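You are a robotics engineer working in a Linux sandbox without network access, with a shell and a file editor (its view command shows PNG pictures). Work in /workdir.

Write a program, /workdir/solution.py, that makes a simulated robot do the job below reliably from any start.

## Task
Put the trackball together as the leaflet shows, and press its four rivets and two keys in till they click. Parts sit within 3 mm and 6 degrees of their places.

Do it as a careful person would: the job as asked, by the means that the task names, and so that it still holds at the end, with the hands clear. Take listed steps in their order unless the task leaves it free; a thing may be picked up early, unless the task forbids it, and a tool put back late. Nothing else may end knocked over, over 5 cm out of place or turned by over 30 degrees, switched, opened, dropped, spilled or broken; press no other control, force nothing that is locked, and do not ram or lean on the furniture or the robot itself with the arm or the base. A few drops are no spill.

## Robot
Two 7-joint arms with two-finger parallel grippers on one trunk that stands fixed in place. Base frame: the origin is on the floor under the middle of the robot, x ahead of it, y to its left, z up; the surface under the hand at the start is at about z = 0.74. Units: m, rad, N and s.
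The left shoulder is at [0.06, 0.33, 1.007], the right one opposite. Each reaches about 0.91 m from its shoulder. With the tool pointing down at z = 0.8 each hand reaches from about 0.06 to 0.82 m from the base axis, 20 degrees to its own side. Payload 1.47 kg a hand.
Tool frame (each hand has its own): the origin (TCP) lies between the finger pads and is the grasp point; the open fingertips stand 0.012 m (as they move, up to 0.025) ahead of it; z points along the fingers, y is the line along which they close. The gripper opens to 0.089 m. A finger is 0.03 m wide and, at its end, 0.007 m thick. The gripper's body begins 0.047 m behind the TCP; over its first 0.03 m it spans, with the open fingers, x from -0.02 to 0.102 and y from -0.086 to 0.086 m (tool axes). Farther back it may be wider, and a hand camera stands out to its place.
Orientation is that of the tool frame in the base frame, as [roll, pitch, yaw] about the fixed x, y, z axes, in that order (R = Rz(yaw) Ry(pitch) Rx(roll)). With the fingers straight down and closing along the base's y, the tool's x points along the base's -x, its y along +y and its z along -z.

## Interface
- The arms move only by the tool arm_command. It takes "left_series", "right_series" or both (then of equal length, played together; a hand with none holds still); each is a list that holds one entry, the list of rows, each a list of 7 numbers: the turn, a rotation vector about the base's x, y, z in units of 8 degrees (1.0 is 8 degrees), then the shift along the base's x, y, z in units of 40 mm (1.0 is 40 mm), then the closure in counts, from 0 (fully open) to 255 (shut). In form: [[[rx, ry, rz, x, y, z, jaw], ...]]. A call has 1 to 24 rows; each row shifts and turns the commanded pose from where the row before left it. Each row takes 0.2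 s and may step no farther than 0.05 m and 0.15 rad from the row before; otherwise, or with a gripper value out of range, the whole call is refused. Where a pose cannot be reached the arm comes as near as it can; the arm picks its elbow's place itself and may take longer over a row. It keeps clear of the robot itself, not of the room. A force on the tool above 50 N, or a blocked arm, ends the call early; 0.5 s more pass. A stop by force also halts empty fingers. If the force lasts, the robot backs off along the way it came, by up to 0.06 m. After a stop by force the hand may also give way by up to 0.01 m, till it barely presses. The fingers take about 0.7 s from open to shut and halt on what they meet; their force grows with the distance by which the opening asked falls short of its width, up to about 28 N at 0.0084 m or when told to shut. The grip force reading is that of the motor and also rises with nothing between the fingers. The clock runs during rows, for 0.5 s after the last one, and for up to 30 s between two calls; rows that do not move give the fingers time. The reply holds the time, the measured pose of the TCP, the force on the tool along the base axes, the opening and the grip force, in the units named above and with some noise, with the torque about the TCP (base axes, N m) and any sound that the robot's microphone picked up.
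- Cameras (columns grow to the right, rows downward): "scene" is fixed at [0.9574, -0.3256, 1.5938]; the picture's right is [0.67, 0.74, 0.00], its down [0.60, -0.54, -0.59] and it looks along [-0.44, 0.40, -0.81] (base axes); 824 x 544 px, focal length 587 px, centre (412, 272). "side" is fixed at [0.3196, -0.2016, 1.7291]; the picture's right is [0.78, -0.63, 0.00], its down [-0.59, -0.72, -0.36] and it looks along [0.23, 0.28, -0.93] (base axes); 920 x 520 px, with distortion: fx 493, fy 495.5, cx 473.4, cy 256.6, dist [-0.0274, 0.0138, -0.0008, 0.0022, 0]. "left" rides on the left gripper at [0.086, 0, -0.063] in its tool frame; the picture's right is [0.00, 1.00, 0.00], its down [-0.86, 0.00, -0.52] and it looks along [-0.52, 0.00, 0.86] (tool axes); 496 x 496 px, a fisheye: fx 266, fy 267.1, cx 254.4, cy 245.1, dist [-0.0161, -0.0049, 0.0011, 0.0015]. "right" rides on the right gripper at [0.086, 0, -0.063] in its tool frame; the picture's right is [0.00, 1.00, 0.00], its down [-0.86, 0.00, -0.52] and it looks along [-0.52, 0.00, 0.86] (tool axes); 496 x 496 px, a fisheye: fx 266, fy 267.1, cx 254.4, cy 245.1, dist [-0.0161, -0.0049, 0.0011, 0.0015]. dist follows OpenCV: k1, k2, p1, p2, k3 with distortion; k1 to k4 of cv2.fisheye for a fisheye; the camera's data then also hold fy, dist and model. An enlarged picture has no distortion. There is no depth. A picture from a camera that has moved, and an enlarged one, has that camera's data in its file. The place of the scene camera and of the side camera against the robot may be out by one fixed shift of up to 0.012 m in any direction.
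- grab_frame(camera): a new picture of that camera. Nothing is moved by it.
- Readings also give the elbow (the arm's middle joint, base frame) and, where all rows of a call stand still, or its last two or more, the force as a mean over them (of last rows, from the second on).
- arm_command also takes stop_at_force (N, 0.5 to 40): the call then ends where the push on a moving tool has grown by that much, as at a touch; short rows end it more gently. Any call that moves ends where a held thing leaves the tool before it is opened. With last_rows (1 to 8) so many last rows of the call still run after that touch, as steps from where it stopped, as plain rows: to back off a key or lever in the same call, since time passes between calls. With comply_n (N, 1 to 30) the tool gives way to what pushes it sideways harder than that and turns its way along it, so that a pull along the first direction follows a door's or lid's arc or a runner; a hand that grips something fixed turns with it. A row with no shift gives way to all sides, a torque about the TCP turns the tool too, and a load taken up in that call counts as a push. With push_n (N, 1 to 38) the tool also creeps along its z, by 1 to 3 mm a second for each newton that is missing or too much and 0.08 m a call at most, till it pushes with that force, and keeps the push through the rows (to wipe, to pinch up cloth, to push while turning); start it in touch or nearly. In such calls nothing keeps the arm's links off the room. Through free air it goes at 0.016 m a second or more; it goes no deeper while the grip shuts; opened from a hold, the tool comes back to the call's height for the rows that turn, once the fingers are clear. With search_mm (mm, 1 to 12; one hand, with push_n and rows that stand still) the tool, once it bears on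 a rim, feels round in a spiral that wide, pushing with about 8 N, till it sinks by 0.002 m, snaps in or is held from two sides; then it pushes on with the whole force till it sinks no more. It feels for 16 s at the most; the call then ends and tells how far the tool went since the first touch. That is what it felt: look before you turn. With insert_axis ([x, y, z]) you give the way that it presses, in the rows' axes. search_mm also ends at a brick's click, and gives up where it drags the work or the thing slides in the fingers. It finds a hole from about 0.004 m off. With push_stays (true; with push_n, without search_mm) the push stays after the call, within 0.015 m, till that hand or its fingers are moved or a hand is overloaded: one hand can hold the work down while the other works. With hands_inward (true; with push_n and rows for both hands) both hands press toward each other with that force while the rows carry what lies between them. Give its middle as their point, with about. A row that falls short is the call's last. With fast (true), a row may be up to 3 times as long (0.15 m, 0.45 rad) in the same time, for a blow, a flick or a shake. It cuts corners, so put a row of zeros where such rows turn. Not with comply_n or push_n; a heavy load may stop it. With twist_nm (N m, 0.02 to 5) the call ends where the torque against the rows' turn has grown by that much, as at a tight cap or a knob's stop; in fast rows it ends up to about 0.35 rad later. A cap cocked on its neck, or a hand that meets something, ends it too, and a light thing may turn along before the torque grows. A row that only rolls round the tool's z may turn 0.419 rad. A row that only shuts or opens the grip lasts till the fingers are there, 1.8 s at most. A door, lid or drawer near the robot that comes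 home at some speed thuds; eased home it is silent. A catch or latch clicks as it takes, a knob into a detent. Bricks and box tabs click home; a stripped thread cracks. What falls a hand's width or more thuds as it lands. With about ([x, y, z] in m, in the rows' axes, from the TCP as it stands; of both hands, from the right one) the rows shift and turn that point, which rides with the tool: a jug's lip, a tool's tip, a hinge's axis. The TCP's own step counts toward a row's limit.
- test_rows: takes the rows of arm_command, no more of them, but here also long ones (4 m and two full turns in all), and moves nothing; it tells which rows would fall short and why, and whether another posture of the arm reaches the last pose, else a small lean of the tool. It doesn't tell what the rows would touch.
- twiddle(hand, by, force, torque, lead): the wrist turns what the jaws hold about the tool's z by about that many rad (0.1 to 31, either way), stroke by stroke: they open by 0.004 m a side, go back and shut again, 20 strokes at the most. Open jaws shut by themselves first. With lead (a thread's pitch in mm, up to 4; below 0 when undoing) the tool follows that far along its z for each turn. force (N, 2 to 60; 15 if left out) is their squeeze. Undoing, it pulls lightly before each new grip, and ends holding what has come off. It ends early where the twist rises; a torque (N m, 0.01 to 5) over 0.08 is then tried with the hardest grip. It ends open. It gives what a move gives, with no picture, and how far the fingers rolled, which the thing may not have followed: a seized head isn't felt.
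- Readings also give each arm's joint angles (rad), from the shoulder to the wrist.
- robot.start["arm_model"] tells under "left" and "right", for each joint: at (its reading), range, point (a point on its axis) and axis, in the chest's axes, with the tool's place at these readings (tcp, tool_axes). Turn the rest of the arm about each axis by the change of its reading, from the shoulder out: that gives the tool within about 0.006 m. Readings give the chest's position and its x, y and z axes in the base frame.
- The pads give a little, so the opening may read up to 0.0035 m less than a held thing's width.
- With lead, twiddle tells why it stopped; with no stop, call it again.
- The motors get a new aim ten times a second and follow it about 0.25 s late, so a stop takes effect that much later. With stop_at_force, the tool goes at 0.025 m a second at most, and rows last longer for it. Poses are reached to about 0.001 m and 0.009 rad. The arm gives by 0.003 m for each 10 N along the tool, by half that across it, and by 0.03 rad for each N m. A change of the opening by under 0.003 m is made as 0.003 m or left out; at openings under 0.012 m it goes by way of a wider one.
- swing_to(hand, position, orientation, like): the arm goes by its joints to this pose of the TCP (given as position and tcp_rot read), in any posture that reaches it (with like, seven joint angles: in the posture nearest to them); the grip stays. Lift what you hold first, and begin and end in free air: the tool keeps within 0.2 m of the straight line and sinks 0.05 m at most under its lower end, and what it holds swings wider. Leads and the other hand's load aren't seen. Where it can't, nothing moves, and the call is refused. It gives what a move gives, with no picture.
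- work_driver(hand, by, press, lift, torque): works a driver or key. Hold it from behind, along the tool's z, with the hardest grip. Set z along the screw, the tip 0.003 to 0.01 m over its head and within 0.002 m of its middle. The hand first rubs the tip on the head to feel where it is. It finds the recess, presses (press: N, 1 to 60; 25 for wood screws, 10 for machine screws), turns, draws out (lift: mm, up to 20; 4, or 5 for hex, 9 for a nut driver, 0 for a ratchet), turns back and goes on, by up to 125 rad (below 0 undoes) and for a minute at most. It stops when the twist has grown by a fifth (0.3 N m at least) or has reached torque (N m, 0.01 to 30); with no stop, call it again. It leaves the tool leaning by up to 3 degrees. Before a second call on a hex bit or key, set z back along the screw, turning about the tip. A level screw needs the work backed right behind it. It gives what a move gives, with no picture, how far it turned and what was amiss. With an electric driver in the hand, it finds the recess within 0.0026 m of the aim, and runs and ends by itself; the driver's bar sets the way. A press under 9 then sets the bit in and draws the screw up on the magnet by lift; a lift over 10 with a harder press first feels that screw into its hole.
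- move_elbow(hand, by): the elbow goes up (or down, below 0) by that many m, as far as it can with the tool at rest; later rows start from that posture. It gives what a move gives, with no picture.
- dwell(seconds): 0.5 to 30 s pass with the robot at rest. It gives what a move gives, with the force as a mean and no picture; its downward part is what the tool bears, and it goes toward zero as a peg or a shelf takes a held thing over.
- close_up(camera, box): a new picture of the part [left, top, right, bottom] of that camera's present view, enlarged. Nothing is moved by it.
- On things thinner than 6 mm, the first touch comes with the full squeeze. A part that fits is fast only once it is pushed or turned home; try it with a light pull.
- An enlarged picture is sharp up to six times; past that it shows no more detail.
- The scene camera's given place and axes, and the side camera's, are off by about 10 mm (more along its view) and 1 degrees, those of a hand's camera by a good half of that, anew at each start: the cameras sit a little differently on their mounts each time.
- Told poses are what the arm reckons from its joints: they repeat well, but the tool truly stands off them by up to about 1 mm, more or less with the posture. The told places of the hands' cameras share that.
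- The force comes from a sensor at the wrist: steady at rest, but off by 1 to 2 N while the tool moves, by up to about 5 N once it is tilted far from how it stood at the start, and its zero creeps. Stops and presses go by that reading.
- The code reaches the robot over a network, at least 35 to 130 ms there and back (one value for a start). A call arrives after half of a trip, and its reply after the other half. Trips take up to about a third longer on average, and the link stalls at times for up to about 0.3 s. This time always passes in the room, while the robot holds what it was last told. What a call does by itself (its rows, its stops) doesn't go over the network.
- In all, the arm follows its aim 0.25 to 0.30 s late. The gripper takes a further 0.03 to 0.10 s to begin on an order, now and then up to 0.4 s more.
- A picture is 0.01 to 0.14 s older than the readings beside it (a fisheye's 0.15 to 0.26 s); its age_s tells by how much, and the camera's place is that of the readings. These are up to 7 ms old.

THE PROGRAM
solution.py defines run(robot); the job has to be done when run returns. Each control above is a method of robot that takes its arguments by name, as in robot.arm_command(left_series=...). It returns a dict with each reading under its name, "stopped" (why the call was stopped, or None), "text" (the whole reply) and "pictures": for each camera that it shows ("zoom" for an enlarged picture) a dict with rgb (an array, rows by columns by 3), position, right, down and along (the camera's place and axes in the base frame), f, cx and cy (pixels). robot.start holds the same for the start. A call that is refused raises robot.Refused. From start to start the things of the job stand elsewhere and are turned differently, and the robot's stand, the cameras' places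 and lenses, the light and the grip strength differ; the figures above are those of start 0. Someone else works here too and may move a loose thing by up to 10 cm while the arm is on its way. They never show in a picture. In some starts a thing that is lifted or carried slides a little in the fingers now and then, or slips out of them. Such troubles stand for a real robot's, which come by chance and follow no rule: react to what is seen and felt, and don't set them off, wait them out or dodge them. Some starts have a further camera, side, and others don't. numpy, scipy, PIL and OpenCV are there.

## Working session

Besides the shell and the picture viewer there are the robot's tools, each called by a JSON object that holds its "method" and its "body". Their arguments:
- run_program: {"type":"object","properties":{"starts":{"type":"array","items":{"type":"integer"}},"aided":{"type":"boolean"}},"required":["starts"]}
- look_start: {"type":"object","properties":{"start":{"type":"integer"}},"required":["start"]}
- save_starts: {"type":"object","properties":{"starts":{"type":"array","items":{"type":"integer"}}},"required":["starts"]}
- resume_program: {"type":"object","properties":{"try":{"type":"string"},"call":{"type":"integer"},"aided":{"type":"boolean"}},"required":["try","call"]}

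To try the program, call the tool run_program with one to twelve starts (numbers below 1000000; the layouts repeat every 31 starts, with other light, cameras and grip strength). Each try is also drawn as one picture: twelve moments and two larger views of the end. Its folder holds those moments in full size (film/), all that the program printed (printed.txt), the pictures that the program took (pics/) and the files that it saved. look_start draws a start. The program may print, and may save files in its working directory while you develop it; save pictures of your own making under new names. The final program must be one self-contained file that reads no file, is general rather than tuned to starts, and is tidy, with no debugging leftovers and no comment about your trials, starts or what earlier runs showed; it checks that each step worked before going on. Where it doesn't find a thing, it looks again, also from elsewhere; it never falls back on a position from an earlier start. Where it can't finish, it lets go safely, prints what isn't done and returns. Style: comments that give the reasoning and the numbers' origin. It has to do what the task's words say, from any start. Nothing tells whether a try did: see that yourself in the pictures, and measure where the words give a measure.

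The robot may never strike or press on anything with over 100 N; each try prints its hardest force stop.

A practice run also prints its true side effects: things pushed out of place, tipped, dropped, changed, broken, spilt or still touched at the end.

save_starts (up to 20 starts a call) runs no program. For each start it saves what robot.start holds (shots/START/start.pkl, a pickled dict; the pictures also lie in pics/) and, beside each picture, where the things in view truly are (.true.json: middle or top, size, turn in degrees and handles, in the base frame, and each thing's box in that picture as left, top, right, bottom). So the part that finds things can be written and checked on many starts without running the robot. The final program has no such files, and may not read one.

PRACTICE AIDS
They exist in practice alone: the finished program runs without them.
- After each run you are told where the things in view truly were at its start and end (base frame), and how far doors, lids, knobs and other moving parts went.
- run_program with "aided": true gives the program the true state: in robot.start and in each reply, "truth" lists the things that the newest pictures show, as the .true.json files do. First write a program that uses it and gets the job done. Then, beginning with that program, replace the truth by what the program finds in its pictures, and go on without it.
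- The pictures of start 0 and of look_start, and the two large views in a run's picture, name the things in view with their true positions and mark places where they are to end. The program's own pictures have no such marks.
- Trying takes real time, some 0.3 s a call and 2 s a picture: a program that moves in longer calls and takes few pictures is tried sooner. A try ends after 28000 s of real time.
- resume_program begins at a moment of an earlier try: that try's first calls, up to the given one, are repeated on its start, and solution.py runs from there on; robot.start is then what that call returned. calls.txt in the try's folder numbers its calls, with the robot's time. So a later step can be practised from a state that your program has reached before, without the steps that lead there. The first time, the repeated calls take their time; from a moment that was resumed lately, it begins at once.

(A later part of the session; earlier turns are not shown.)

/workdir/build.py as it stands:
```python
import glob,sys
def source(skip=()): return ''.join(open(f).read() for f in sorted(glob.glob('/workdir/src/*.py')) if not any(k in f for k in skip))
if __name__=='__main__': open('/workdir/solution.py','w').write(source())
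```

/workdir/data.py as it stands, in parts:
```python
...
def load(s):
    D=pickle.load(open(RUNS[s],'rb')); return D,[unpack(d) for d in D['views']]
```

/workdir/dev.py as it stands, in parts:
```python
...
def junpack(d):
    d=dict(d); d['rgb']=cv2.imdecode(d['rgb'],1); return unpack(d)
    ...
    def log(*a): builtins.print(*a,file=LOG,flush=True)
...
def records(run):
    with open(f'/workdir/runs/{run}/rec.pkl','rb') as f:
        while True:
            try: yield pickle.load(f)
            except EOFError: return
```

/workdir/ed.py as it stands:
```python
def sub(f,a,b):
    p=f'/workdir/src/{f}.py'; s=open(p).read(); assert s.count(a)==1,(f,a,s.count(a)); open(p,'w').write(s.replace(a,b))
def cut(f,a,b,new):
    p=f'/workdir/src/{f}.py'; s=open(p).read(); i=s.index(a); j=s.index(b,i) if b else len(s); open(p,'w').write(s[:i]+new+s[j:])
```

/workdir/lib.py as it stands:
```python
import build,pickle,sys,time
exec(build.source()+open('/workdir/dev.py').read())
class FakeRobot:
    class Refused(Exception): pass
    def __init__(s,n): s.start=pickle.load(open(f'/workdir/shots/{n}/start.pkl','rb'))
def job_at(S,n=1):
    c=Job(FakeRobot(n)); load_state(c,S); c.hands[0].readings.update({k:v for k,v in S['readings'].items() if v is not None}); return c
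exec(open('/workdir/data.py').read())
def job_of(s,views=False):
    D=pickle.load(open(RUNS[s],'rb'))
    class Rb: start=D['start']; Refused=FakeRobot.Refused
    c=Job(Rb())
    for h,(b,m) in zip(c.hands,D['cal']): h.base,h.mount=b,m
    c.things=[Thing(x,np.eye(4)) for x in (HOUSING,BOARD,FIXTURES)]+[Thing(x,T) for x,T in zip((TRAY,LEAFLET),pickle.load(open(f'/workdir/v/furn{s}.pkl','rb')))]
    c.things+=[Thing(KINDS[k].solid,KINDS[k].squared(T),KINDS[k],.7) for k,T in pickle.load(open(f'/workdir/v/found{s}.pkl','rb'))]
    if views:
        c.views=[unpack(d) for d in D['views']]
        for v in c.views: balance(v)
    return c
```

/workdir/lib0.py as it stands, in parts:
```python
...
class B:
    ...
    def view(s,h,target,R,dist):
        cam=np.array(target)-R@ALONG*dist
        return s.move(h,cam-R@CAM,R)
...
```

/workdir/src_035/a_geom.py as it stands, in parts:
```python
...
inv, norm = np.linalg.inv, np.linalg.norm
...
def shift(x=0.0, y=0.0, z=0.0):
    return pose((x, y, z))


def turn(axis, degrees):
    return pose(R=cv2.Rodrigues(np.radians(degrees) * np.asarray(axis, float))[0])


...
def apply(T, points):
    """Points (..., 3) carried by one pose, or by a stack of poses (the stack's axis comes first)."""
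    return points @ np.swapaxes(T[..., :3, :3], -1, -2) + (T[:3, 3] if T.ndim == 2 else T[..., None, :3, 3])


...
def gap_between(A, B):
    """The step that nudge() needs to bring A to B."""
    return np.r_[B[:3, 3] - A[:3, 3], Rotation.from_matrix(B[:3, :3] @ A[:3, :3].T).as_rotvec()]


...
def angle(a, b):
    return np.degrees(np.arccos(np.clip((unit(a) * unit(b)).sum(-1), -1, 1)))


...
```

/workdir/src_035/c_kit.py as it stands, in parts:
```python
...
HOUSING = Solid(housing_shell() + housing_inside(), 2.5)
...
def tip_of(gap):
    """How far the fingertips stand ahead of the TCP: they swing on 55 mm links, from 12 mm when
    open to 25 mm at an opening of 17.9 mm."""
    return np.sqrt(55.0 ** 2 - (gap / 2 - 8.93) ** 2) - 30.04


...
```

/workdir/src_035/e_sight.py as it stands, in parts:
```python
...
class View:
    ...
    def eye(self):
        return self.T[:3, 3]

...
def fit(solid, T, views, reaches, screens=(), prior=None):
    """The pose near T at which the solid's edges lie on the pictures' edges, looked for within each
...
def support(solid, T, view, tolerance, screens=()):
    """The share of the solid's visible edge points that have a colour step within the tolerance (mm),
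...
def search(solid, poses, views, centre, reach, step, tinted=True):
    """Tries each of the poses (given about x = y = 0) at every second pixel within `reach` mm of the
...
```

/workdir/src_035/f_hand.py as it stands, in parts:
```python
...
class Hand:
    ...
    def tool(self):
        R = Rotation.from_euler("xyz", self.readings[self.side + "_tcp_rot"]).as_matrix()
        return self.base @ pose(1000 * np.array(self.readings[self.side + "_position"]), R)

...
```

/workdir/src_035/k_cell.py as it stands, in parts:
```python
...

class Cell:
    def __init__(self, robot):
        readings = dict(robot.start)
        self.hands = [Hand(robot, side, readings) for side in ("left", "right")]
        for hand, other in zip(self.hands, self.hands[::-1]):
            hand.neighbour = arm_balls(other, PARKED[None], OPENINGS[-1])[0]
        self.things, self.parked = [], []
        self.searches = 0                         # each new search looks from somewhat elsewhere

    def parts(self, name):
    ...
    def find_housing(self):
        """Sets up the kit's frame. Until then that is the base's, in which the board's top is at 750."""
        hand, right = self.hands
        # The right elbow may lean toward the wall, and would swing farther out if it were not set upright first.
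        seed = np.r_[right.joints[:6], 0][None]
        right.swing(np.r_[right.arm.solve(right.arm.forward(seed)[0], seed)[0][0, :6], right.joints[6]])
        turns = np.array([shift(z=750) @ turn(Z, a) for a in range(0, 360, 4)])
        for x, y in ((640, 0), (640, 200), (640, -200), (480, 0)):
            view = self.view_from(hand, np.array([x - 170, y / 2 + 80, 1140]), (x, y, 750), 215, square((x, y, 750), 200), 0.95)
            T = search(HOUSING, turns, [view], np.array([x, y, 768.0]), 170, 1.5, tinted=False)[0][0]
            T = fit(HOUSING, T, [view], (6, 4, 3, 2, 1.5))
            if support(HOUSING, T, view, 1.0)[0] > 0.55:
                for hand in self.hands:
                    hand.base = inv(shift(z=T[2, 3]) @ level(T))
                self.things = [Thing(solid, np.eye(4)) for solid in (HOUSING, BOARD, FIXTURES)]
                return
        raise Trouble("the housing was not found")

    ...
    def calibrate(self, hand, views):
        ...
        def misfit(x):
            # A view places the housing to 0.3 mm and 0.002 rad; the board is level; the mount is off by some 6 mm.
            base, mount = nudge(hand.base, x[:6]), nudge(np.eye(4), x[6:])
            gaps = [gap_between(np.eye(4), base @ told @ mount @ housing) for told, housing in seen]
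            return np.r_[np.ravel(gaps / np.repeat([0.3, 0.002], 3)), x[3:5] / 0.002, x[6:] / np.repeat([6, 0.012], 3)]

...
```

{"method": "run_program", "body": {"starts": [68,100,101,102,103,104,105,106]}}

```text
start 68: the program ran to its end; ended at 58 s after 73 calls; force stops 0; side effects: none; picture: runs/036_start68/film.png
truly, at the start (base frame, m): encoder roller middle [0.901, 0.2, 0.751], turned 80.0 degrees; encoder roller middle [0.564, 0.447, 0.751], turned 69.0 degrees; idler roller middle [0.556, -0.005, 0.758], turned -73.0 degrees; optical sensor middle [0.616, 0.186, 0.766], turned 52.0 degrees; optical sensor middle [0.559, 0.241, 0.766], turned -20.0 degrees; click switch middle [0.825, 0.262, 0.76], turned -9.0 degrees; click switch middle [0.58, 0.042, 0.76], turned 109.0 degrees; yellow ball middle [0.694, 0.197, 0.779], turned 164.0 degrees; trackball cover middle [0.768, -0.206, 0.766], turned 103.0 degrees; push rivet middle [0.64, -0.099, 0.761], turned -90.0 degrees; push rivet middle [0.623, -0.271, 0.757], turned -100.0 degrees; push rivet middle [0.621, -0.064, 0.757], turned -83.0 degrees; push rivet middle [0.583, -0.304, 0.746], turned -95.0 degrees; click key middle [0.599, -0.193, 0.76], turned -158.0 degrees; click key middle [0.643, -0.314, 0.75], turned -15.0 degrees; trackball housing middle [0.72, 0.04, 0.777], turned -90.0 degrees
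truly, at the end (base frame, m): encoder roller middle [0.901, 0.2, 0.751], turned 80.0 degrees; encoder roller middle [0.564, 0.447, 0.751], turned 69.0 degrees; idler roller middle [0.556, -0.005, 0.758], turned -73.0 degrees; optical sensor middle [0.616, 0.186, 0.766], turned 52.0 degrees; optical sensor middle [0.559, 0.241, 0.766], turned -20.0 degrees; click switch middle [0.825, 0.262, 0.76], turned -9.0 degrees; click switch middle [0.58, 0.042, 0.76], turned 109.0 degrees; yellow ball middle [0.694, 0.197, 0.779], turned 164.0 degrees; trackball cover middle [0.768, -0.206, 0.766], turned 103.0 degrees; push rivet middle [0.64, -0.099, 0.761], turned -90.0 degrees; push rivet middle [0.623, -0.271, 0.757], turned -100.0 degrees; push rivet middle [0.621, -0.064, 0.757], turned -83.0 degrees; push rivet middle [0.583, -0.304, 0.746], turned -95.0 degrees; click key middle [0.599, -0.193, 0.76], turned -158.0 degrees; click key middle [0.643, -0.314, 0.75], turned -15.0 degrees; trackball housing middle [0.72, 0.04, 0.777], turned -90.0 degrees
l -2,4:0.81 16,16:0.77 22,-2:0.81 14,-12:0.73
r -8,-14:0.38 2,-30:0.35 18,-14:0.81 12,-4:0.75

start 100: the program ran to its end; ended at 54 s after 73 calls; force stops 0; side effects: none; picture: runs/036_start100/film.png
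truly, at the start (base frame, m): encoder roller middle [0.562, 0.105, 0.76], turned 35.0 degrees; encoder roller middle [0.647, 0.194, 0.76], turned -118.0 degrees; idler roller middle [0.56, 0.28, 0.748], turned 178.0 degrees; optical sensor middle [0.557, 0.051, 0.766], turned -104.0 degrees; optical sensor middle [0.671, 0.043, 0.766], turned 160.0 degrees; click switch middle [0.651, 0.097, 0.76], turned 55.0 degrees; click switch middle [0.548, 0.198, 0.76], turned 69.0 degrees; yellow ball middle [0.827, 0.227, 0.769], turned -81.0 degrees; trackball cover middle [0.7, -0.265, 0.766], turned -90.0 degrees; push rivet middle [0.57, -0.42, 0.746], turned -174.0 degrees; push rivet middle [0.506, -0.406, 0.747], turned 41.0 degrees; push rivet middle [0.621, -0.424, 0.745], turned -148.0 degrees; push rivet middle [0.537, -0.181, 0.757], turned -27.0 degrees; click key middle [0.546, -0.301, 0.76], turned 60.0 degrees; click key middle [0.64, -0.378, 0.76], turned 55.0 degrees
truly, at the end (base frame, m): encoder roller middle [0.562, 0.105, 0.76], turned 35.0 degrees; encoder roller middle [0.647, 0.194, 0.76], turned -118.0 degrees; idler roller middle [0.56, 0.28, 0.748], turned 178.0 degrees; optical sensor middle [0.557, 0.051, 0.766], turned -104.0 degrees; optical sensor middle [0.671, 0.043, 0.766], turned 160.0 degrees; click switch middle [0.651, 0.097, 0.76], turned 55.0 degrees; click switch middle [0.548, 0.198, 0.76], turned 69.0 degrees; yellow ball middle [0.827, 0.227, 0.769], turned -81.0 degrees; trackball cover middle [0.7, -0.265, 0.766], turned -90.0 degrees; push rivet middle [0.57, -0.42, 0.746], turned -174.0 degrees; push rivet middle [0.506, -0.406, 0.747], turned 41.0 degrees; push rivet middle [0.621, -0.424, 0.745], turned -148.0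 degrees; push rivet middle [0.537, -0.181, 0.757], turned -27.0 degrees; click key middle [0.546, -0.301, 0.76], turned 60.0 degrees; click key middle [0.64, -0.378, 0.76], turned 55.0 degrees; trackball housing middle [0.67, -0.06, 0.777], turned -90.0 degrees
l -2,2:0.85 2,6:0.82 6,0:0.83 4,-2:0.78
r -4,-6:0.72 -2,-6:0.66 -2,-6:0.76 -6,-4:0.70

start 101: the program ran to its end; ended at 51 s after 73 calls; force stops 0; side effects: none; picture: runs/036_start101/film.png
truly, at the start (base frame, m): encoder roller middle [0.603, 0.204, 0.76], turned -87.0 degrees; encoder roller middle [0.698, 0.043, 0.755], turned -169.0 degrees; idler roller middle [0.459, 0.337, 0.748], turned -73.0 degrees; optical sensor middle [0.72, 0.213, 0.747], turned -73.0 degrees; optical sensor middle [0.72, 0.255, 0.756], turned -130.0 degrees; click switch middle [0.411, 0.269, 0.76], turned -2.0 degrees; click switch middle [0.437, 0.143, 0.76], turned -34.0 degrees; yellow ball middle [0.396, -0.098, 0.779], turned 21.0 degrees; trackball cover middle [0.617, -0.2, 0.766], turned -29.0 degrees; push rivet middle [0.49, -0.149, 0.761], turned -90.0 degrees; push rivet middle [0.462, -0.222, 0.757], turned 50.0 degrees; push rivet middle [0.499, -0.342, 0.746], turned -70.0 degrees; push rivet middle [0.46, -0.103, 0.757], turned 6.0 degrees; click key middle [0.439, -0.28, 0.76], turned 3.0 degrees; click key middle [0.468, -0.368, 0.75], turned 109.0 degrees; trackball housing middle [0.57, -0.01, 0.777], turned -90.0 degrees
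truly, at the end (base frame, m): encoder roller middle [0.603, 0.204, 0.76], turned -87.0 degrees; encoder roller middle [0.698, 0.043, 0.755], turned -169.0 degrees; idler roller middle [0.459, 0.337, 0.748], turned -73.0 degrees; optical sensor middle [0.72, 0.213, 0.747], turned -73.0 degrees; optical sensor middle [0.72, 0.255, 0.756], turned -130.0 degrees; click switch middle [0.411, 0.269, 0.76], turned -2.0 degrees; click switch middle [0.437, 0.143, 0.76], turned -34.0 degrees; yellow ball middle [0.396, -0.098, 0.779], turned 21.0 degrees; trackball cover middle [0.617, -0.2, 0.766], turned -29.0 degrees; push rivet middle [0.49, -0.149, 0.761], turned -90.0 degrees; push rivet middle [0.462, -0.222, 0.757], turned 50.0 degrees; push rivet middle [0.499, -0.342, 0.746], turned -70.0 degrees; push rivet middle [0.46, -0.103, 0.757], turned 6.0 degrees; click key middle [0.439, -0.28, 0.76], turned 3.0 degrees; click key middle [0.468, -0.368, 0.75], turned 109.0 degrees; trackball housing middle [0.57, -0.01, 0.777], turned -90.0 degrees
l -2,2:0.81 4,10:0.77 8,2:0.81 6,-2:0.74
r 0,2:0.84 2,-6:0.81 10,0:0.84 6,4:0.80

start 102: the program ran to its end; ended at 50 s after 73 calls; force stops 0; side effects: none; picture: runs/036_start102/film.png
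truly, at the start (base frame, m): encoder roller middle [0.599, 0.431, 0.75], turned 46.0 degrees; encoder roller middle [0.658, 0.272, 0.76], turned -164.0 degrees; idler roller middle [0.504, 0.165, 0.748], turned 97.0 degrees; optical sensor middle [0.745, 0.275, 0.766], turned 86.0 degrees; optical sensor middle [0.824, 0.174, 0.766], turned 53.0 degrees; click switch middle [0.825, 0.348, 0.76], turned -79.0 degrees; click switch middle [0.595, 0.276, 0.76], turned -7.0 degrees; yellow ball middle [0.519, 0.022, 0.769], turned -6.0 degrees; trackball cover middle [0.777, -0.111, 0.766], turned 91.0 degrees; push rivet middle [0.594, -0.2, 0.757], turned -172.0 degrees; push rivet middle [0.601, -0.148, 0.757], turned -41.0 degrees; push rivet middle [0.722, -0.248, 0.745], turned -42.0 degrees; push rivet middle [0.674, -0.254, 0.745], turned -87.0 degrees; click key middle [0.585, -0.08, 0.76], turned -90.0 degrees; click key middle [0.603, -0.006, 0.76], turned -158.0 degrees; trackball kit board middle [0.695, 0.09, 0.752], turned -90.0 degrees
truly, at the end (base frame, m): encoder roller middle [0.599, 0.431, 0.75], turned 46.0 degrees; encoder roller middle [0.658, 0.272, 0.76], turned -164.0 degrees; idler roller middle [0.504, 0.165, 0.748], turned 97.0 degrees; optical sensor middle [0.745, 0.275, 0.766], turned 86.0 degrees; optical sensor middle [0.824, 0.174, 0.766], turned 53.0 degrees; click switch middle [0.825, 0.348, 0.76], turned -79.0 degrees; click switch middle [0.595, 0.276, 0.76], turned -7.0 degrees; yellow ball middle [0.519, 0.022, 0.769], turned -6.0 degrees; trackball cover middle [0.777, -0.111, 0.766], turned 91.0 degrees; push rivet middle [0.594, -0.2, 0.757], turned -172.0 degrees; push rivet middle [0.601, -0.148, 0.757], turned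 -41.0 degrees; push rivet middle [0.722, -0.248, 0.745], turned -42.0 degrees; push rivet middle [0.674, -0.254, 0.745], turned -87.0 degrees; click key middle [0.585, -0.08, 0.76], turned -90.0 degrees; click key middle [0.603, -0.006, 0.76], turned -158.0 degrees; trackball housing middle [0.72, 0.09, 0.777], turned -90.0 degrees
l 2,4:0.78 8,-4:0.73 4,-6:0.79 0,-2:0.70
r 8,0:0.81 10,14:0.76 2,14:0.44 -4,10:0.76

start 103: the program ran to its end; ended at 54 s after 73 calls; force stops 0; side effects: none; picture: runs/036_start103/film.png
truly, at the start (base frame, m): encoder roller middle [0.549, 0.264, 0.756], turned 104.0 degrees; encoder roller middle [0.486, -0.008, 0.756], turned 173.0 degrees; idler roller middle [0.614, 0.277, 0.748], turned 152.0 degrees; optical sensor middle [0.54, 0.169, 0.766], turned 60.0 degrees; optical sensor middle [0.738, 0.101, 0.766], turned -13.0 degrees; click switch middle [0.803, 0.088, 0.75], turned -89.0 degrees; click switch middle [0.468, 0.057, 0.75], turned 105.0 degrees; yellow ball middle [0.547, -0.092, 0.779], turned -100.0 degrees; trackball cover middle [0.7, -0.265, 0.766], turned -90.0 degrees; push rivet middle [0.588, -0.421, 0.745], turned 110.0 degrees; push rivet middle [0.583, -0.166, 0.757], turned 10.0 degrees; push rivet middle [0.665, -0.386, 0.75], turned -89.0 degrees; push rivet middle [0.54, -0.397, 0.746], turned 19.0 degrees; click key middle [0.554, -0.208, 0.76], turned -7.0 degrees; click key middle [0.541, -0.265, 0.76], turned -18.0 degrees
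truly, at the end (base frame, m): encoder roller middle [0.549, 0.264, 0.756], turned 104.0 degrees; encoder roller middle [0.486, -0.008, 0.756], turned 173.0 degrees; idler roller middle [0.614, 0.277, 0.748], turned 152.0 degrees; optical sensor middle [0.54, 0.169, 0.766], turned 60.0 degrees; optical sensor middle [0.738, 0.101, 0.766], turned -13.0 degrees; click switch middle [0.803, 0.088, 0.75], turned -89.0 degrees; click switch middle [0.468, 0.057, 0.75], turned 105.0 degrees; yellow ball middle [0.547, -0.092, 0.779], turned -100.0 degrees; trackball cover middle [0.7, -0.265, 0.766], turned -90.0 degrees; push rivet middle [0.588, -0.421, 0.745], turned 110.0 degrees; push rivet middle [0.583, -0.166, 0.757], turned 10.0 degrees; push rivet middle [0.665, -0.386, 0.75], turned -89.0 degrees; push rivet middle [0.54, -0.397, 0.746], turned 19.0 degrees; click key middle [0.554, -0.208, 0.76], turned -7.0 degrees; click key middle [0.541, -0.265, 0.76], turned -18.0 degrees; trackball housing middle [0.67, -0.06, 0.777], turned -90.0 degrees
l -4,8:0.81 8,16:0.78 16,6:0.81 12,-2:0.72
r 12,16:0.84 2,16:0.79 -2,2:0.84 2,-4:0.79

start 104: the program ran to its end; ended at 56 s after 73 calls; force stops 0; side effects: none; picture: runs/036_start104/film.png
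truly, at the start (base frame, m): encoder roller middle [0.808, 0.219, 0.751], turned -16.0 degrees; encoder roller middle [0.519, 0.27, 0.755], turned -42.0 degrees; idler roller middle [0.612, 0.213, 0.758], turned 94.0 degrees; optical sensor middle [0.477, 0.063, 0.766], turned 2.0 degrees; optical sensor middle [0.465, 0.126, 0.766], turned -85.0 degrees; click switch middle [0.582, 0.25, 0.76], turned 112.0 degrees; click switch middle [0.756, 0.263, 0.75], turned -52.0 degrees; yellow ball middle [0.56, 0.132, 0.779], turned 3.0 degrees; trackball cover middle [0.65, -0.265, 0.766], turned -90.0 degrees; push rivet middle [0.532, -0.176, 0.757], turned -92.0 degrees; push rivet middle [0.693, -0.168, 0.757], turned -112.0 degrees; push rivet middle [0.48, -0.381, 0.757], turned -26.0 degrees; push rivet middle [0.493, -0.147, 0.757], turned -98.0 degrees; click key middle [0.591, -0.388, 0.757], turned -37.0 degrees; click key middle [0.478, -0.212, 0.76], turned 36.0 degrees; trackball housing middle [0.62, -0.06, 0.777], turned -90.0 degrees
truly, at the end (base frame, m): encoder roller middle [0.808, 0.219, 0.751], turned -16.0 degrees; encoder roller middle [0.519, 0.27, 0.755], turned -42.0 degrees; idler roller middle [0.612, 0.213, 0.758], turned 94.0 degrees; optical sensor middle [0.477, 0.063, 0.766], turned 2.0 degrees; optical sensor middle [0.465, 0.126, 0.766], turned -85.0 degrees; click switch middle [0.582, 0.25, 0.76], turned 112.0 degrees; click switch middle [0.756, 0.263, 0.75], turned -52.0 degrees; yellow ball middle [0.56, 0.132, 0.779], turned 3.0 degrees; trackball cover middle [0.65, -0.265, 0.766], turned -90.0 degrees; push rivet middle [0.532, -0.176, 0.757], turned -92.0 degrees; push rivet middle [0.693, -0.168, 0.757], turned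 -112.0 degrees; push rivet middle [0.48, -0.381, 0.757], turned -26.0 degrees; push rivet middle [0.493, -0.147, 0.757], turned -98.0 degrees; click key middle [0.591, -0.388, 0.757], turned -37.0 degrees; click key middle [0.478, -0.212, 0.76], turned 36.0 degrees; trackball housing middle [0.62, -0.06, 0.777], turned -90.0 degrees
l 8,-6:0.83 6,-24:0.79 -8,-16:0.82 -10,-8:0.78
r 0,-8:0.80 0,-6:0.74 -2,-2:0.81 -4,-2:0.76

start 105: the program ran to its end; ended at 52 s after 73 calls; force stops 0; side effects: none; picture: runs/036_start105/film.png
truly, at the start (base frame, m): encoder roller middle [0.707, 0.327, 0.75], turned -167.0 degrees; encoder roller middle [0.44, -0.061, 0.756], turned -142.0 degrees; idler roller middle [0.73, 0.25, 0.758], turned -141.0 degrees; optical sensor middle [0.476, 0.206, 0.766], turned 4.0 degrees; optical sensor middle [0.762, 0.145, 0.756], turned -85.0 degrees; click switch middle [0.433, 0.203, 0.75], turned -44.0 degrees; click switch middle [0.395, -0.012, 0.75], turned 94.0 degrees; yellow ball middle [0.472, 0.106, 0.779], turned 81.0 degrees; trackball cover middle [0.654, -0.24, 0.766], turned -105.0 degrees; push rivet middle [0.516, -0.258, 0.757], turned 37.0 degrees; push rivet middle [0.705, -0.119, 0.757], turned -105.0 degrees; push rivet middle [0.626, -0.114, 0.757], turned -26.0 degrees; push rivet middle [0.484, -0.204, 0.757], turned 25.0 degrees; click key middle [0.489, -0.315, 0.76], turned -151.0 degrees; click key middle [0.485, -0.25, 0.76], turned -90.0 degrees; trackball housing middle [0.62, -0.01, 0.777], turned -90.0 degrees
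truly, at the end (base frame, m): encoder roller middle [0.707, 0.327, 0.75], turned -167.0 degrees; encoder roller middle [0.44, -0.061, 0.756], turned -142.0 degrees; idler roller middle [0.73, 0.25, 0.758], turned -141.0 degrees; optical sensor middle [0.476, 0.206, 0.766], turned 4.0 degrees; optical sensor middle [0.762, 0.145, 0.756], turned -85.0 degrees; click switch middle [0.433, 0.203, 0.75], turned -44.0 degrees; click switch middle [0.395, -0.012, 0.75], turned 94.0 degrees; yellow ball middle [0.472, 0.106, 0.779], turned 81.0 degrees; trackball cover middle [0.654, -0.24, 0.766], turned -105.0 degrees; push rivet middle [0.516, -0.258, 0.757], turned 37.0 degrees; push rivet middle [0.705, -0.119, 0.757], turned -105.0 degrees; push rivet middle [0.626, -0.114, 0.757], turned -26.0 degrees; push rivet middle [0.484, -0.204, 0.757], turned 25.0 degrees; click key middle [0.489, -0.315, 0.76], turned -151.0 degrees; click key middle [0.485, -0.25, 0.76], turned -90.0 degrees; trackball housing middle [0.62, -0.01, 0.777], turned -90.0 degrees
l -2,-10:0.80 -10,-8:0.74 -12,0:0.79 -12,2:0.75
r -12,-2:0.82 -12,-12:0.77 -6,-12:0.83 -6,-6:0.78

start 106: the program ran to its end; ended at 55 s after 73 calls; force stops 0; side effects: none; picture: runs/036_start106/film.png
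truly, at the start (base frame, m): encoder roller middle [0.55, 0.033, 0.76], turned 1.0 degrees; encoder roller middle [0.546, 0.093, 0.76], turned 111.0 degrees; idler roller middle [0.522, 0.186, 0.758], turned 50.0 degrees; optical sensor middle [0.503, 0.248, 0.766], turned -121.0 degrees; optical sensor middle [0.755, 0.132, 0.766], turned 101.0 degrees; click switch middle [0.663, 0.219, 0.76], turned -58.0 degrees; click switch middle [0.667, 0.104, 0.76], turned -2.0 degrees; yellow ball middle [0.518, -0.065, 0.779], turned 13.0 degrees; trackball cover middle [0.7, -0.265, 0.766], turned -90.0 degrees; push rivet middle [0.698, -0.366, 0.757], turned -19.0 degrees; push rivet middle [0.583, -0.401, 0.745], turned -173.0 degrees; push rivet middle [0.733, -0.155, 0.757], turned 179.0 degrees; push rivet middle [0.533, -0.4, 0.746], turned 22.0 degrees; click key middle [0.544, -0.179, 0.76], turned 125.0 degrees; click key middle [0.535, -0.3, 0.76], turned -90.0 degrees; trackball kit board middle [0.645, -0.06, 0.752], turned -90.0 degrees
truly, at the end (base frame, m): encoder roller middle [0.55, 0.033, 0.76], turned 1.0 degrees; encoder roller middle [0.546, 0.093, 0.76], turned 111.0 degrees; idler roller middle [0.522, 0.186, 0.758], turned 50.0 degrees; optical sensor middle [0.503, 0.248, 0.766], turned -121.0 degrees; optical sensor middle [0.755, 0.132, 0.766], turned 101.0 degrees; click switch middle [0.663, 0.219, 0.76], turned -58.0 degrees; click switch middle [0.667, 0.104, 0.76], turned -2.0 degrees; yellow ball middle [0.518, -0.065, 0.779], turned 13.0 degrees; trackball cover middle [0.7, -0.265, 0.766], turned -90.0 degrees; push rivet middle [0.698, -0.366, 0.757], turned -19.0 degrees; push rivet middle [0.583, -0.401, 0.745], turned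 -173.0 degrees; push rivet middle [0.733, -0.155, 0.757], turned 179.0 degrees; push rivet middle [0.533, -0.4, 0.746], turned 22.0 degrees; click key middle [0.544, -0.179, 0.76], turned 125.0 degrees; click key middle [0.535, -0.3, 0.76], turned -90.0 degrees; trackball housing middle [0.67, -0.06, 0.777], turned -90.0 degrees
l -4,6:0.83 0,10:0.79 4,8:0.82 4,4:0.76
r 12,10:0.84 4,20:0.82 -6,10:0.84 -8,2:0.81
```

```bash
cd /workdir && cat data.py | head -20; cat > t57.py <<'E'
from lib import *
def old(view):
    turns = np.array([turn(Z, a) for a in (-2, 0, 2)])
    T = search(HOUSING, turns, [view], 18 * Z, 30, 1.0, tinted=False)[0][0]
    T = fit(HOUSING, T, [view], (5, 4, 3, 2, 1.5, 1, 0.7, 0.7))
    return support(HOUSING, T, view, 0.5)[0],T
def new(view):
    poses = np.array([shift(z=z) @ turn(Z, a) for z in (-24, -12, 0, 12, 24) for a in (-4, -2, 0, 2, 4)])
    res=[]
    for T in search(HOUSING, poses, [view], 18 * Z, 70, 1.5, tinted=False)[0][:5]:
        T = fit(HOUSING, T, [view], (6, 5, 4, 3, 2, 1.5, 1, 0.7, 0.7))
        res.append((support(HOUSING, T, view, 0.5)[0],T))
    return max(res,key=lambda r:r[0]),[round(r[0],2) for r in res]
for s in (68,102,104):
    for base,vs in pickle.load(open(f'runs/036_start{s}/raw.pkl','rb')):
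        for d in vs:
            v=junpack(d); t0=time.process_time(); (q,T),a=new(v); print(s,round(old(v)[0],2),a,gap_between(np.eye(4),T)*[1,1,1,57,57,57],round(time.process_time()-t0,1))
E
python3 t57.py
```

```text
import glob,re
RUNS={int(re.search(r'start(\d+)',f)[1]):f for f in sorted(glob.glob('/workdir/runs/01[5-6]_start*/log.pkl')+glob.glob('/workdir/runs/02[34]_start*/log.pkl'))}
def load(s):
    D=pickle.load(open(RUNS[s],'rb')); return D,[unpack(d) for d in D['views']]
68 0.81 [np.float64(0.81), np.float64(0.81), np.float64(0.81), np.float64(0.81), np.float64(0.81)] [-0.62  4.15 -0.48 -0.26 -0.01 -0.08] 1.5
68 0.77 [np.float64(0.77), np.float64(0.77), np.float64(0.77), np.float64(0.77), np.float64(0.77)] [16.05 13.25 -1.73  0.18  0.01  0.01] 1.4
68 0.81 [np.float64(0.81), np.float64(0.81), np.float64(0.81), np.float64(0.81), np.float64(0.81)] [22.31 -1.39  1.19  0.3  -0.17  0.02] 1.4
68 0.73 [np.float64(0.73), np.float64(0.73), np.float64(0.73), np.float64(0.73), np.float64(0.73)] [ 15.06 -11.09   0.07   0.1   -0.3   -0.02] 1.4
68 0.39 [np.float64(0.81), np.float64(0.81), np.float64(0.81), np.float64(0.81), np.float64(0.81)] [ 16.44   2.79 -26.87  -0.07   0.49  -0.02] 1.6
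68 0.35 [np.float64(0.76), np.float64(0.76), np.float64(0.76), np.float64(0.76), np.float64(0.76)] [ 11.94   5.58 -27.47  -0.63   0.08   0.01] 1.5
68 0.81 [np.float64(0.81), np.float64(0.81), np.float64(0.81), np.float64(0.81), np.float64(0.81)] [ 15.29  -0.63 -25.65   0.    -0.67  -0.05] 1.4
68 0.76 [np.float64(0.76), np.float64(0.76), np.float64(0.76), np.float64(0.76), np.float64(0.76)] [ 19.61  -5.71 -21.64   0.3   -0.62   0.27] 1.3
102 0.78 [np.float64(0.78), np.float64(0.78), np.float64(0.78), np.float64(0.78), np.float64(0.78)] [ 1.54  4.79  1.69 -0.09  0.43  0.1 ] 1.4
102 0.73 [np.float64(0.73), np.float64(0.73), np.float64(0.73), np.float64(0.73), np.float64(0.73)] [ 8.01 -0.95  2.31  0.38 -0.02  0.24] 1.5
102 0.78 [np.float64(0.78), np.float64(0.79), np.float64(0.78), np.float64(0.78), np.float64(0.78)] [ 3.83 -4.83  1.86  0.08 -0.35  0.16] 1.5
102 0.7 [np.float64(0.7), np.float64(0.7), np.float64(0.7), np.float64(0.7), np.float64(0.7)] [ 1.66 -2.97  1.73 -0.13 -0.34  0.01] 1.3
102 0.81 [np.float64(0.81), np.float64(0.81), np.float64(0.81), np.float64(0.81), np.float64(0.81)] [-1.38 -5.69 16.84 -0.28 -0.67  0.43] 1.4
102 0.76 [np.float64(0.76), np.float64(0.76), np.float64(0.76), np.float64(0.76), np.float64(0.76)] [ 6.72 -4.13 18.22  0.54 -0.45  0.4 ] 1.5
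102 0.44 [np.float64(0.8), np.float64(0.8), np.float64(0.8), np.float64(0.8), np.float64(0.8)] [ 3.3   6.96 19.09  0.53  0.38  0.53] 1.5
102 0.76 [np.float64(0.76), np.float64(0.76), np.float64(0.76), np.float64(0.76), np.float64(0.76)] [-3.69 10.42 13.89  0.08  0.7   0.29] 1.4
104 0.83 [np.float64(0.83), np.float64(0.83), np.float64(0.83), np.float64(0.83), np.float64(0.83)] [ 5.48 -3.88  5.72 -0.03 -0.6  -0.29] 1.5
104 0.79 [np.float64(0.79), np.float64(0.79), np.float64(0.79), np.float64(0.79), np.float64(0.79)] [  3.37 -13.28   7.87  -0.58  -0.21  -0.26] 1.5
104 0.82 [np.float64(0.82), np.float64(0.82), np.float64(0.82), np.float64(0.82), np.float64(0.82)] [ -6.38 -14.05   3.87  -0.3    0.47  -0.3 ] 1.6
104 0.78 [np.float64(0.78), np.float64(0.78), np.float64(0.78), np.float64(0.78), np.float64(0.78)] [-8.24 -8.07  0.4   0.24  0.53 -0.04] 1.5
104 0.8 [np.float64(0.8), np.float64(0.8), np.float64(0.8), np.float64(0.8), np.float64(0.8)] [ -5.6  -11.72   8.03  -0.26   0.03   0.05] 1.6
104 0.74 [np.float64(0.74), np.float64(0.74), np.float64(0.74), np.float64(0.74), np.float64(0.74)] [ -1.68 -12.37   7.03  -0.13  -0.07   0.09] 1.4
104 0.81 [np.float64(0.81), np.float64(0.81), np.float64(0.81), np.float64(0.81), np.float64(0.81)] [ 0.02 -5.46  8.98  0.1  -0.07  0.11] 1.5
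104 0.76 [np.float64(0.76), np.float64(0.76), np.float64(0.76), np.float64(0.76), np.float64(0.76)] [-4.27 -1.72  7.67  0.02  0.02  0.15] 1.4
```

```bash
cd /workdir && cat > /tmp/e.py <<'E'
from ed import *
sub('k_cell','''            turns = np.array([turn(Z, a) for a in (-2, 0, 2)])
            T = search(HOUSING, turns, [view], 18 * Z, 30, 1.0, tinted=False)[0][0]
            T = fit(HOUSING, T, [view], (5, 4, 3, 2, 1.5, 1, 0.7, 0.7))
            if support(HOUSING, T, view, 0.5)[0] > 0.5:
                seen.append((view.told, inv(view.T) @ T))
''','''            quality, T = housing_in(view, 18 * Z, 70, range(-4, 5, 2))
            if quality > 0.55:
                seen.append((view.told, inv(view.T) @ T))
''')
sub('k_cell','''        turns = np.array([shift(z=750) @ turn(Z, a) for a in range(0, 360, 4)])
''','')
sub('k_cell','''            T = search(HOUSING, turns, [view], np.array([x, y, 768.0]), 170, 1.5, tinted=False)[0][0]
            T = fit(HOUSING, T, [view], (6, 4, 3, 2, 1.5))
            if support(HOUSING, T, view, 1.0)[0] > 0.55:
''','''            quality, T = housing_in(view, np.array([x, y, 768.0]), 170, range(0, 360, 4))
            if quality > 0.55:
''')
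sub('k_cell','''class Cell:
''','''def housing_in(view, centre, reach, yaws):
    """How well and where a camera that is not yet calibrated shows the housing, its middle within `reach` of the
    centre. Such a camera misjudges distance by up to 15 mm, and the other hand's may err the other way."""
    poses = np.array([shift(z=centre[2] - 18 + z) @ turn(Z, yaw) for z in range(-24, 25, 12) for yaw in yaws])
    fits = [fit(HOUSING, T, [view], (6, 5, 4, 3, 2, 1.5, 1, 0.7, 0.7))
            for T in search(HOUSING, poses, [view], centre, reach, 1.5, tinted=False)[0][:5]]
    return max(((support(HOUSING, T, view, 0.5)[0], T) for T in fits), key=lambda result: result[0])


class Cell:
''')
sub('k_cell','''            # A view places the housing to 0.3 mm and 0.002 rad; the board is level; the mount is off by some 6 mm.
''','''            # A view places the housing to 0.3 mm and 0.002 rad; the board is level; the mount is off by some 6 mm
            # and 0.012 rad, and by more along its view.
''')
sub('k_cell','x[6:] / np.repeat([6, 0.012], 3)]','x[6:9] / (6, 6, 12), x[9:] / 0.012]')
E
PYTHONPATH=. python3 /tmp/e.py; grep -n -A45 "^== 11 rivet 0" runs/035_start89/log.txt | cut -c1-230 | head -48
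```

```text
89:== 11 rivet 0 t 868 call 516 cpu 144 MB 483
90-  took rivet [-9.7, -303.1, 7.2] right 14.0 gap 13.7 lean 0 cost 3.2 match 0.84 of 0.85 off [-0.3, 0.1, 0.0] pic 36 
91-  laid down [-144.6, -76.4, 5.5] lean 17 
92-== 11 rivet 1 t 915 call 532 cpu 163 MB 483
93-  took rivet [-144.6, -76.4, 5.5] left 14.0 gap 0.0 lean 53 cost 5.2 match 0.88 of 0.85 off [1.9, -0.5, 0.0] pic 37 the rivet is not rightly in the fingers
94-Step 12, put in the rivet: the rivet is not rightly in the fingers.
95-  stock 4 gone [] new riv[-139,-80,6]0.73/71
96-== 11 rivet 2 t 960 call 558 cpu 166 MB 483
97-  took rivet [-138.9, -80.0, 5.5] right 14.0 gap 13.9 lean 11 cost 4.5 match 0.89 of 0.73 off [0.5, -0.2, 0.0] pic 38 
98-    REFUSED the right hand's swing_to was refused: it found no way there; nothing moved
99-  held [-0.1, -1.2, -0.1, 0.0, 1.4, -0.0] 0.93 pic 39
100-  register [1.3, -0.2, 0.3, 0.2]
101-  feel True 14 drop 7.0 lean 61 | -0.5,0.7,12.9~ 0.1,0.4,12.0 !0.5,0.3,11.8~ 1.0,0.5,12.2 .. 4.3,0.1,14.8 1.5,-0.4,11.1~ 1.7,-0.6,10.5 !1.0,-0.7,6.2~
102-  audit 8:0.87/0.4,0.1,0 9:0.87/0.4,1.4,0 10:0.88/0.3,1.5,2 11:0.86/0.6,1.5,1 base [0.4, 0.4, 0.4] pic 40
103-== 12 rivet 0 t 1052 call 602 cpu 186 MB 483
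104-  took rivet [-99.3, -137.7, 7.1] right 23.0 gap 23.6 lean 45 cost 36.0 match 0.88 of 0.79 off [0.6, 0.6, 0.0] pic 41 
105-    REFUSED the right hand's swing_to was refused: it found no way there; nothing moved
106-    REFUSED the right hand's swing_to was refused: it found no way there; nothing moved
107-    REFUSED the right hand's swing_to was refused: it found no way there; nothing moved
108-    REFUSED the right hand's swing_to was refused: it found no way there; nothing moved
109-    [622] HEARD thud tip [-144.1, -100.3, 115.3]
110-    [622]  the held thing left the tool; the commanded pose is now the measured o tip [-144.1, -100.3, 115.3] gap 0.0
111-  laid down [-143.5, -90.0, 6.9] lean 0 the hand was stopped on its way down
112-Step 13, put in the rivet: the hand was stopped on its way down.
113-  stock 4 gone [] new riv[-145,-90,8]0.78/90
114-== 12 rivet 1 t 1100 call 637 cpu 193 MB 483
115-  took rivet [-144.8, -90.1, 7.6] left 14.0 gap 0.0 lean 60 cost 6.6 match 0.88 of 0.78 off [-0.6, -1.0, -0.0] pic 42 the rivet is not rightly in the fingers
116-Step 13, put in the rivet: the rivet is not rightly in the fingers.
117-  stock 4 gone [] new riv[-140,-90,6]0.75/72
118-== 12 rivet 2 t 1159 call 662 cpu 209 MB 483
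119-  took rivet [-140.3, -90.5, 5.8] left 14.0 gap 13.7 lean 12 cost 5.1 match 0.93 of 0.75 off [0.6, -0.4, -0.0] pic 43 
120-    REFUSED the left hand's swing_to was refused: it found no way there; nothing moved
121-  held [-0.4, 1.4, 0.1, -0.1, 0.6, 0.2] 0.94 pic 44
122-  register [0.5, 0.4, -0.5, -0.1]
123-  feel True 3 drop 7.0 lean 61 | 0.7,-0.0,14.7~ -1.8,-0.5,10.9~ -1.5,-0.6,5.5~
124-  audit 8:0.87/0.2,0.2,0 9:0.84/0.8,1.6,1 10:0.86/0.4,1.8,1 11:0.82/0.0,1.4,1 12:0.90/0.5,1.6,1 base [0.4, -0.2, 0.3] pic 45
125-== 9 rivet 0 t 1228 call 696 cpu 225 MB 483
126-    [702] HEARD snap tip [-60.2, -62.2, 66.7]
127-    [702] 22 FORCE tip [-60.2, -62.2, 66.7] gap 0.0
128-== 10 rivet 0 t 1245 call 703 cpu 226 MB 483
129-    [710] HEARD snap tip [-59.8, 62.9, 63.0]
130-    [710] 22 FORCE tip [-59.8, 62.9, 63.0] gap 0.0
131:== 11 rivet 0 t 1262 call 711 cpu 226 MB 483
132-    [718] HEARD snap tip [75.1, -55.9, 73.7]
133-== 12 rivet 0 t 1278 call 719 cpu 227 MB 483
134-    [726] HEARD snap tip [76.2, 59.6, 67.7]
135-== 13 key 0 t 1296 call 727 cpu 227 MB 483
136-  took key [-135.1, -170.0, 10.0] right 28 gap 28.1 lean 1 cost 1.9 match 0.69 of 0.71 off [-0.2, -0.5, 0.0] pic 46 
```

```bash
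cd /workdir && cat > t58.py <<'E'
from lib import *
import glob,re
rows=[]
for run in sorted(glob.glob('runs/03[45]_start*/rec.pkl')+glob.glob('runs/029_start*/rec.pkl')):
    name=run.split('/')[1]; L=[l for l in open(f'runs/{name}/log.txt')]; idx=[i for i,l in enumerate(L) if l.startswith('  took')]
    R=[r for r in records(name) if r['tag']=='take']
    if len(R)!=len(idx): print(name,'mismatch'); continue
    for r,i in zip(R,idx):
        if r['part'][0]!='rivet' or ' 14.0 gap' not in L[i]: continue
        T=r['part'][1]; tool=r['tool']; g=inv(tool)@T
        c=apply(g,np.array([(0,0,z) for z in np.linspace(3.8,10.7,8)])); inside=np.minimum(tip_of(14.)-c[:,2],15-abs(c[:,0]))
        ok='ok' if 'the rivet' not in L[i] and 'the hand' not in L[i] else 'MISS' if 'not rightly' in L[i] else 'other'
        held=next((l for l in L[i+1:i+8] if l.startswith('  held') or l.startswith('==')),'')
        rows.append((round(angle(tool[:3,2],-Z)),name[:3]+name[9:],r['side'][0],ok,'head',round(np.degrees(np.arctan2(tool[1,2],tool[0,2]))),'at',T[:3,3].round().tolist(),'up',round(angle(T[:3,2],Z)),'in',inside[[0,-1]].round(1).tolist(),'x,z',c[[0,-1]][:,[0,2]].round(1).tolist(),re.search(r'off (\[.*?\])',L[i])[1],held[7:30] if 'held' in held else ''))
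for r in sorted(rows,key=lambda r:(r[2],r[0])):
    if r[0]>35 and r[2]=='l' or r[3]=='MISS': print(*r)
import collections; print(collections.Counter((r[2],r[0]>35,r[3]) for r in rows))
pickle.dump(rows,open('/tmp/rows.pkl','wb'))
E
python3 t58.py
```

```text
12 03462 l MISS head -64 at [-142.0, -51.0, 6.0] up 72 in [-0.1, 3.4] x,z [[-11.5, 25.0], [-5.5, 21.6]] [1.7, -0.3, 0.0] 
39 02950 l ok head 44 at [-142.0, -60.0, 7.0] up 89 in [0.4, 2.4] x,z [[7.4, 24.6], [12.6, 20.1]] [0.6, 0.6, 0.1] 
42 03476 l ok head -14 at [9.0, -182.0, 6.0] up 72 in [-2.7, 3.2] x,z [[-7.2, 27.7], [-10.7, 21.7]] [2.2, 1.0, 0.0] [-1.1, 0.4, -0.3, 0.1, 
53 02949 l ok head 0 at [-144.0, -15.0, 6.0] up 73 in [-3.3, 3.2] x,z [[-8.1, 28.2], [-10.4, 21.7]] [-0.5, -0.4, -0.0] [-1.0, -0.5, -0.7, -0.2
53 03567 l ok head -90 at [-145.0, -61.0, 6.0] up 73 in [-3.3, 3.2] x,z [[-8.1, 28.2], [-10.4, 21.7]] [-0.6, -0.7, 0.0] [-1.4, 0.3, -0.7, -0.1,
53 03589 l MISS head -75 at [-145.0, -76.0, 6.0] up 73 in [-3.3, 3.2] x,z [[-8.1, 28.2], [-10.4, 21.7]] [1.9, -0.5, 0.0] 
60 02943 l ok head 30 at [6.0, -149.0, 7.0] up 90 in [-1.2, 3.8] x,z [[-7.7, 26.2], [-11.2, 20.2]] [2.1, 0.7, 0.1] [-0.3, -0.5, -0.4, 0.1,
60 02949 l ok head -87 at [-127.0, -297.0, 7.0] up 90 in [-2.7, 3.2] x,z [[-7.2, 27.7], [-10.7, 21.7]] [0.9, 1.3, -0.0] [-0.3, 0.4, -0.3, -0.1,
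60 02950 l other head 45 at [-144.0, -59.0, 7.0] up 90 in [-1.2, 3.8] x,z [[-7.7, 26.2], [-11.2, 20.2]] [2.9, -0.5, 0.1] 
60 02954 l ok head 30 at [-144.0, -89.0, 7.0] up 90 in [-2.7, 3.2] x,z [[-7.2, 27.7], [-10.7, 21.7]] [2.0, 0.9, 0.1] [-0.6, -0.0, -1.4, 0.0,
60 03458 l ok head -10 at [-122.0, -87.0, 7.0] up 90 in [-2.7, 3.2] x,z [[-7.2, 27.7], [-10.7, 21.7]] [2.9, -0.9, 0.1] [-0.8, 2.4, -1.8, 0.2, 
60 03459 l ok head -112 at [-118.0, -312.0, 7.0] up 90 in [-2.7, 3.2] x,z [[-7.2, 27.7], [-10.7, 21.7]] [1.5, 0.6, -0.0] [-0.7, 0.2, -0.9, -0.0,
60 03463 l ok head 0 at [-144.0, -60.0, 7.0] up 90 in [-2.7, 3.2] x,z [[-7.2, 27.7], [-10.7, 21.7]] [0.7, 0.1, 0.0] [-0.2, -0.7, -0.3, 0.0,
60 03465 l ok head 75 at [-145.0, -59.0, 7.0] up 90 in [-2.7, 3.2] x,z [[-7.2, 27.7], [-10.7, 21.7]] [3.2, 0.0, 0.0] [-0.7, 0.5, -0.4, -0.4,
60 03567 l ok head 5 at [-131.0, -150.0, 7.0] up 90 in [-2.7, 3.2] x,z [[-7.2, 27.7], [-10.7, 21.7]] [0.3, -1.3, 0.0] [-0.1, -0.2, -0.4, 0.0,
60 03570 l ok head 30 at [-144.0, -89.0, 7.0] up 90 in [-2.7, 3.2] x,z [[-7.2, 27.7], [-10.7, 21.7]] [0.3, 0.1, 0.0] [-0.7, 0.5, -1.0, 0.1, 
60 03571 l ok head -42 at [-119.0, -239.0, 7.0] up 90 in [-2.7, 3.2] x,z [[-7.2, 27.7], [-10.7, 21.7]] [0.5, 2.1, -0.0] [-1.1, -0.8, -0.7, -0.0
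60 03589 l MISS head 0 at [-145.0, -90.0, 8.0] up 90 in [-2.7, 3.2] x,z [[-7.2, 27.7], [-10.7, 21.7]] [-0.6, -1.0, -0.0] 
61 02946 l ok head 71 at [-69.0, -1.0, 64.0] up 90 in [-2.7, 3.2] x,z [[7.2, 27.7], [10.7, 21.7]] [-0.1, 0.2, 0.0] [-1.3, -0.6, 0.5, -0.1,
63 02944 l ok head -30 at [-144.0, -16.0, 6.0] up 73 in [-2.1, 4.7] x,z [[-9.1, 27.0], [-10.3, 20.2]] [1.9, -0.5, 0.0] [-1.1, 0.2, -1.4, 0.1, 
63 02946 l ok head -60 at [-144.0, -31.0, 6.0] up 73 in [-2.1, 4.7] x,z [[-9.1, 27.0], [-10.3, 20.2]] [1.9, -2.0, 0.1] [-1.3, 1.1, -0.8, 0.4, 
63 02947 l ok head -45 at [-144.0, -76.0, 6.0] up 73 in [-2.1, 4.7] x,z [[-9.1, 27.0], [-10.3, 20.2]] [-0.9, 1.0, -0.0] [-1.1, 0.8, -0.7, -0.0,
63 02950 l ok head -30 at [-144.0, -31.0, 6.0] up 73 in [-2.1, 4.7] x,z [[-9.1, 27.0], [-10.3, 20.2]] [0.3, -0.2, 0.0] [-1.0, 1.3, -2.4, -0.1,
63 02951 l ok head -60 at [-144.0, -91.0, 6.0] up 73 in [-2.1, 4.7] x,z [[-9.1, 27.0], [-10.3, 20.2]] [0.1, -1.2, 0.0] [-1.4, -0.5, -1.1, 0.2,
63 02952 l ok head -60 at [-144.0, -61.0, 6.0] up 73 in [-2.1, 4.7] x,z [[-9.1, 27.0], [-10.3, 20.2]] [1.8, -1.4, 0.1] [-0.5, 0.1, -1.0, 0.1, 
63 02953 l other head -30 at [-144.0, -91.0, 6.0] up 73 in [-2.1, 4.7] x,z [[-9.1, 27.0], [-10.3, 20.2]] [0.1, -2.3, 0.0] 
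63 03456 l ok head -60 at [-144.0, -1.0, 6.0] up 73 in [-2.1, 4.7] x,z [[-9.1, 27.0], [-10.3, 20.2]] [-0.6, -1.5, 0.0] [-0.8, 0.9, -1.6, 0.2, 
63 03457 l MISS head -60 at [-144.0, -31.0, 6.0] up 73 in [-2.1, 4.7] x,z [[-9.1, 27.0], [-10.3, 20.2]] [0.6, -0.3, 0.0] 
63 03458 l other head -90 at [-145.0, -31.0, 6.0] up 73 in [-2.1, 4.7] x,z [[-9.1, 27.0], [-10.3, 20.2]] [-1.5, -0.6, 0.0] 
63 03459 l ok head -60 at [-144.0, -76.0, 6.0] up 73 in [-2.1, 4.7] x,z [[-9.1, 27.0], [-10.3, 20.2]] [-0.4, 1.0, -0.0] [-0.4, 0.7, -0.3, -0.2,
63 03462 l MISS head -60 at [-144.0, -61.0, 6.0] up 73 in [-2.1, 4.7] x,z [[-9.1, 27.0], [-10.3, 20.2]] [-0.1, 0.1, -0.0] 
63 03462 l MISS head -60 at [-144.0, -46.0, 6.0] up 73 in [-3.6, 3.2] x,z [[-9.0, 28.5], [-10.2, 21.7]] [0.5, -0.4, -0.0] 
63 03462 l ok head -60 at [-144.0, -31.0, 6.0] up 73 in [-2.1, 4.7] x,z [[-9.1, 27.0], [-10.3, 20.2]] [-0.0, -0.5, -0.0] 
63 03463 l ok head -60 at [-144.0, -91.0, 6.0] up 73 in [-2.1, 4.7] x,z [[-9.1, 27.0], [-10.3, 20.2]] [-0.7, -1.5, 0.0] [-0.6, -0.9, -0.1, -0.1
63 03464 l ok head -60 at [-144.0, -61.0, 6.0] up 73 in [-2.1, 4.7] x,z [[-9.1, 27.0], [-10.3, 20.2]] [-0.4, 0.4, -0.0] [-0.0, 0.4, -0.1, 0.4, 
63 03465 l ok head -60 at [-144.0, -76.0, 6.0] up 73 in [-2.1, 4.7] x,z [[-9.1, 27.0], [-10.3, 20.2]] [2.0, -0.5, 0.0] [-1.3, -0.9, -0.3, 0.1,
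63 03476 l other head -15 at [6.0, -180.0, 6.0] up 73 in [-2.1, 4.7] x,z [[-9.1, 27.0], [-10.3, 20.2]] [0.3, -1.0, 0.0] 
63 03566 l ok head -60 at [-144.0, -76.0, 6.0] up 73 in [-2.1, 4.7] x,z [[-9.1, 27.0], [-10.3, 20.2]] [-0.2, -0.5, 0.0] [-1.5, 0.1, -1.4, -0.3,
63 03572 l ok head -60 at [-144.0, 59.0, 6.0] up 73 in [-2.1, 4.7] x,z [[-9.1, 27.0], [-10.3, 20.2]] [0.8, 1.0, -0.0] [0.0, 0.4, 0.1, -0.1, 0
63 03592 l ok head -60 at [-144.0, -16.0, 6.0] up 73 in [-2.1, 4.7] x,z [[-9.1, 27.0], [-10.3, 20.2]] [0.3, -0.6, 0.0] [-0.1, 0.4, -0.5, 0.1, 
63 03593 l ok head -60 at [-144.0, -91.0, 6.0] up 73 in [-2.1, 4.7] x,z [[-9.1, 27.0], [-10.3, 20.2]] [1.0, -1.8, 0.1] [-0.3, 0.7, -1.0, 0.1, 
0 03456 r MISS head 30 at [4.0, -211.0, 7.0] up 90 in [1.5, 3.5] x,z [[-13.5, 21.4], [-6.6, 21.4]] [-0.4, 0.7, 0.0] 
10 03462 r MISS head 105 at [-145.0, 16.0, 7.0] up 90 in [2.2, 3.4] x,z [[2.6, 22.7], [9.4, 21.5]] [-0.1, -0.9, -0.0] 
60 02953 r MISS head -88 at [-139.0, -243.0, 7.0] up 90 in [-2.7, 3.2] x,z [[-7.2, 27.7], [-10.7, 21.7]] [1.6, -0.9, 0.0] 
Counter({('r', True, 'ok'): 80, ('r', False, 'ok'): 62, ('l', True, 'ok'): 31, ('l', False, 'ok'): 16, ('r', True, 'other'): 14, ('r', False, 'other'): 11, ('l', False, 'other'): 7, ('l', True, 'MISS'): 5, ('l', True, 'other'): 4, ('r', False, 'MISS'): 2, ('r', True, 'MISS'): 1, ('l', False, 'MISS'): 1})
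```

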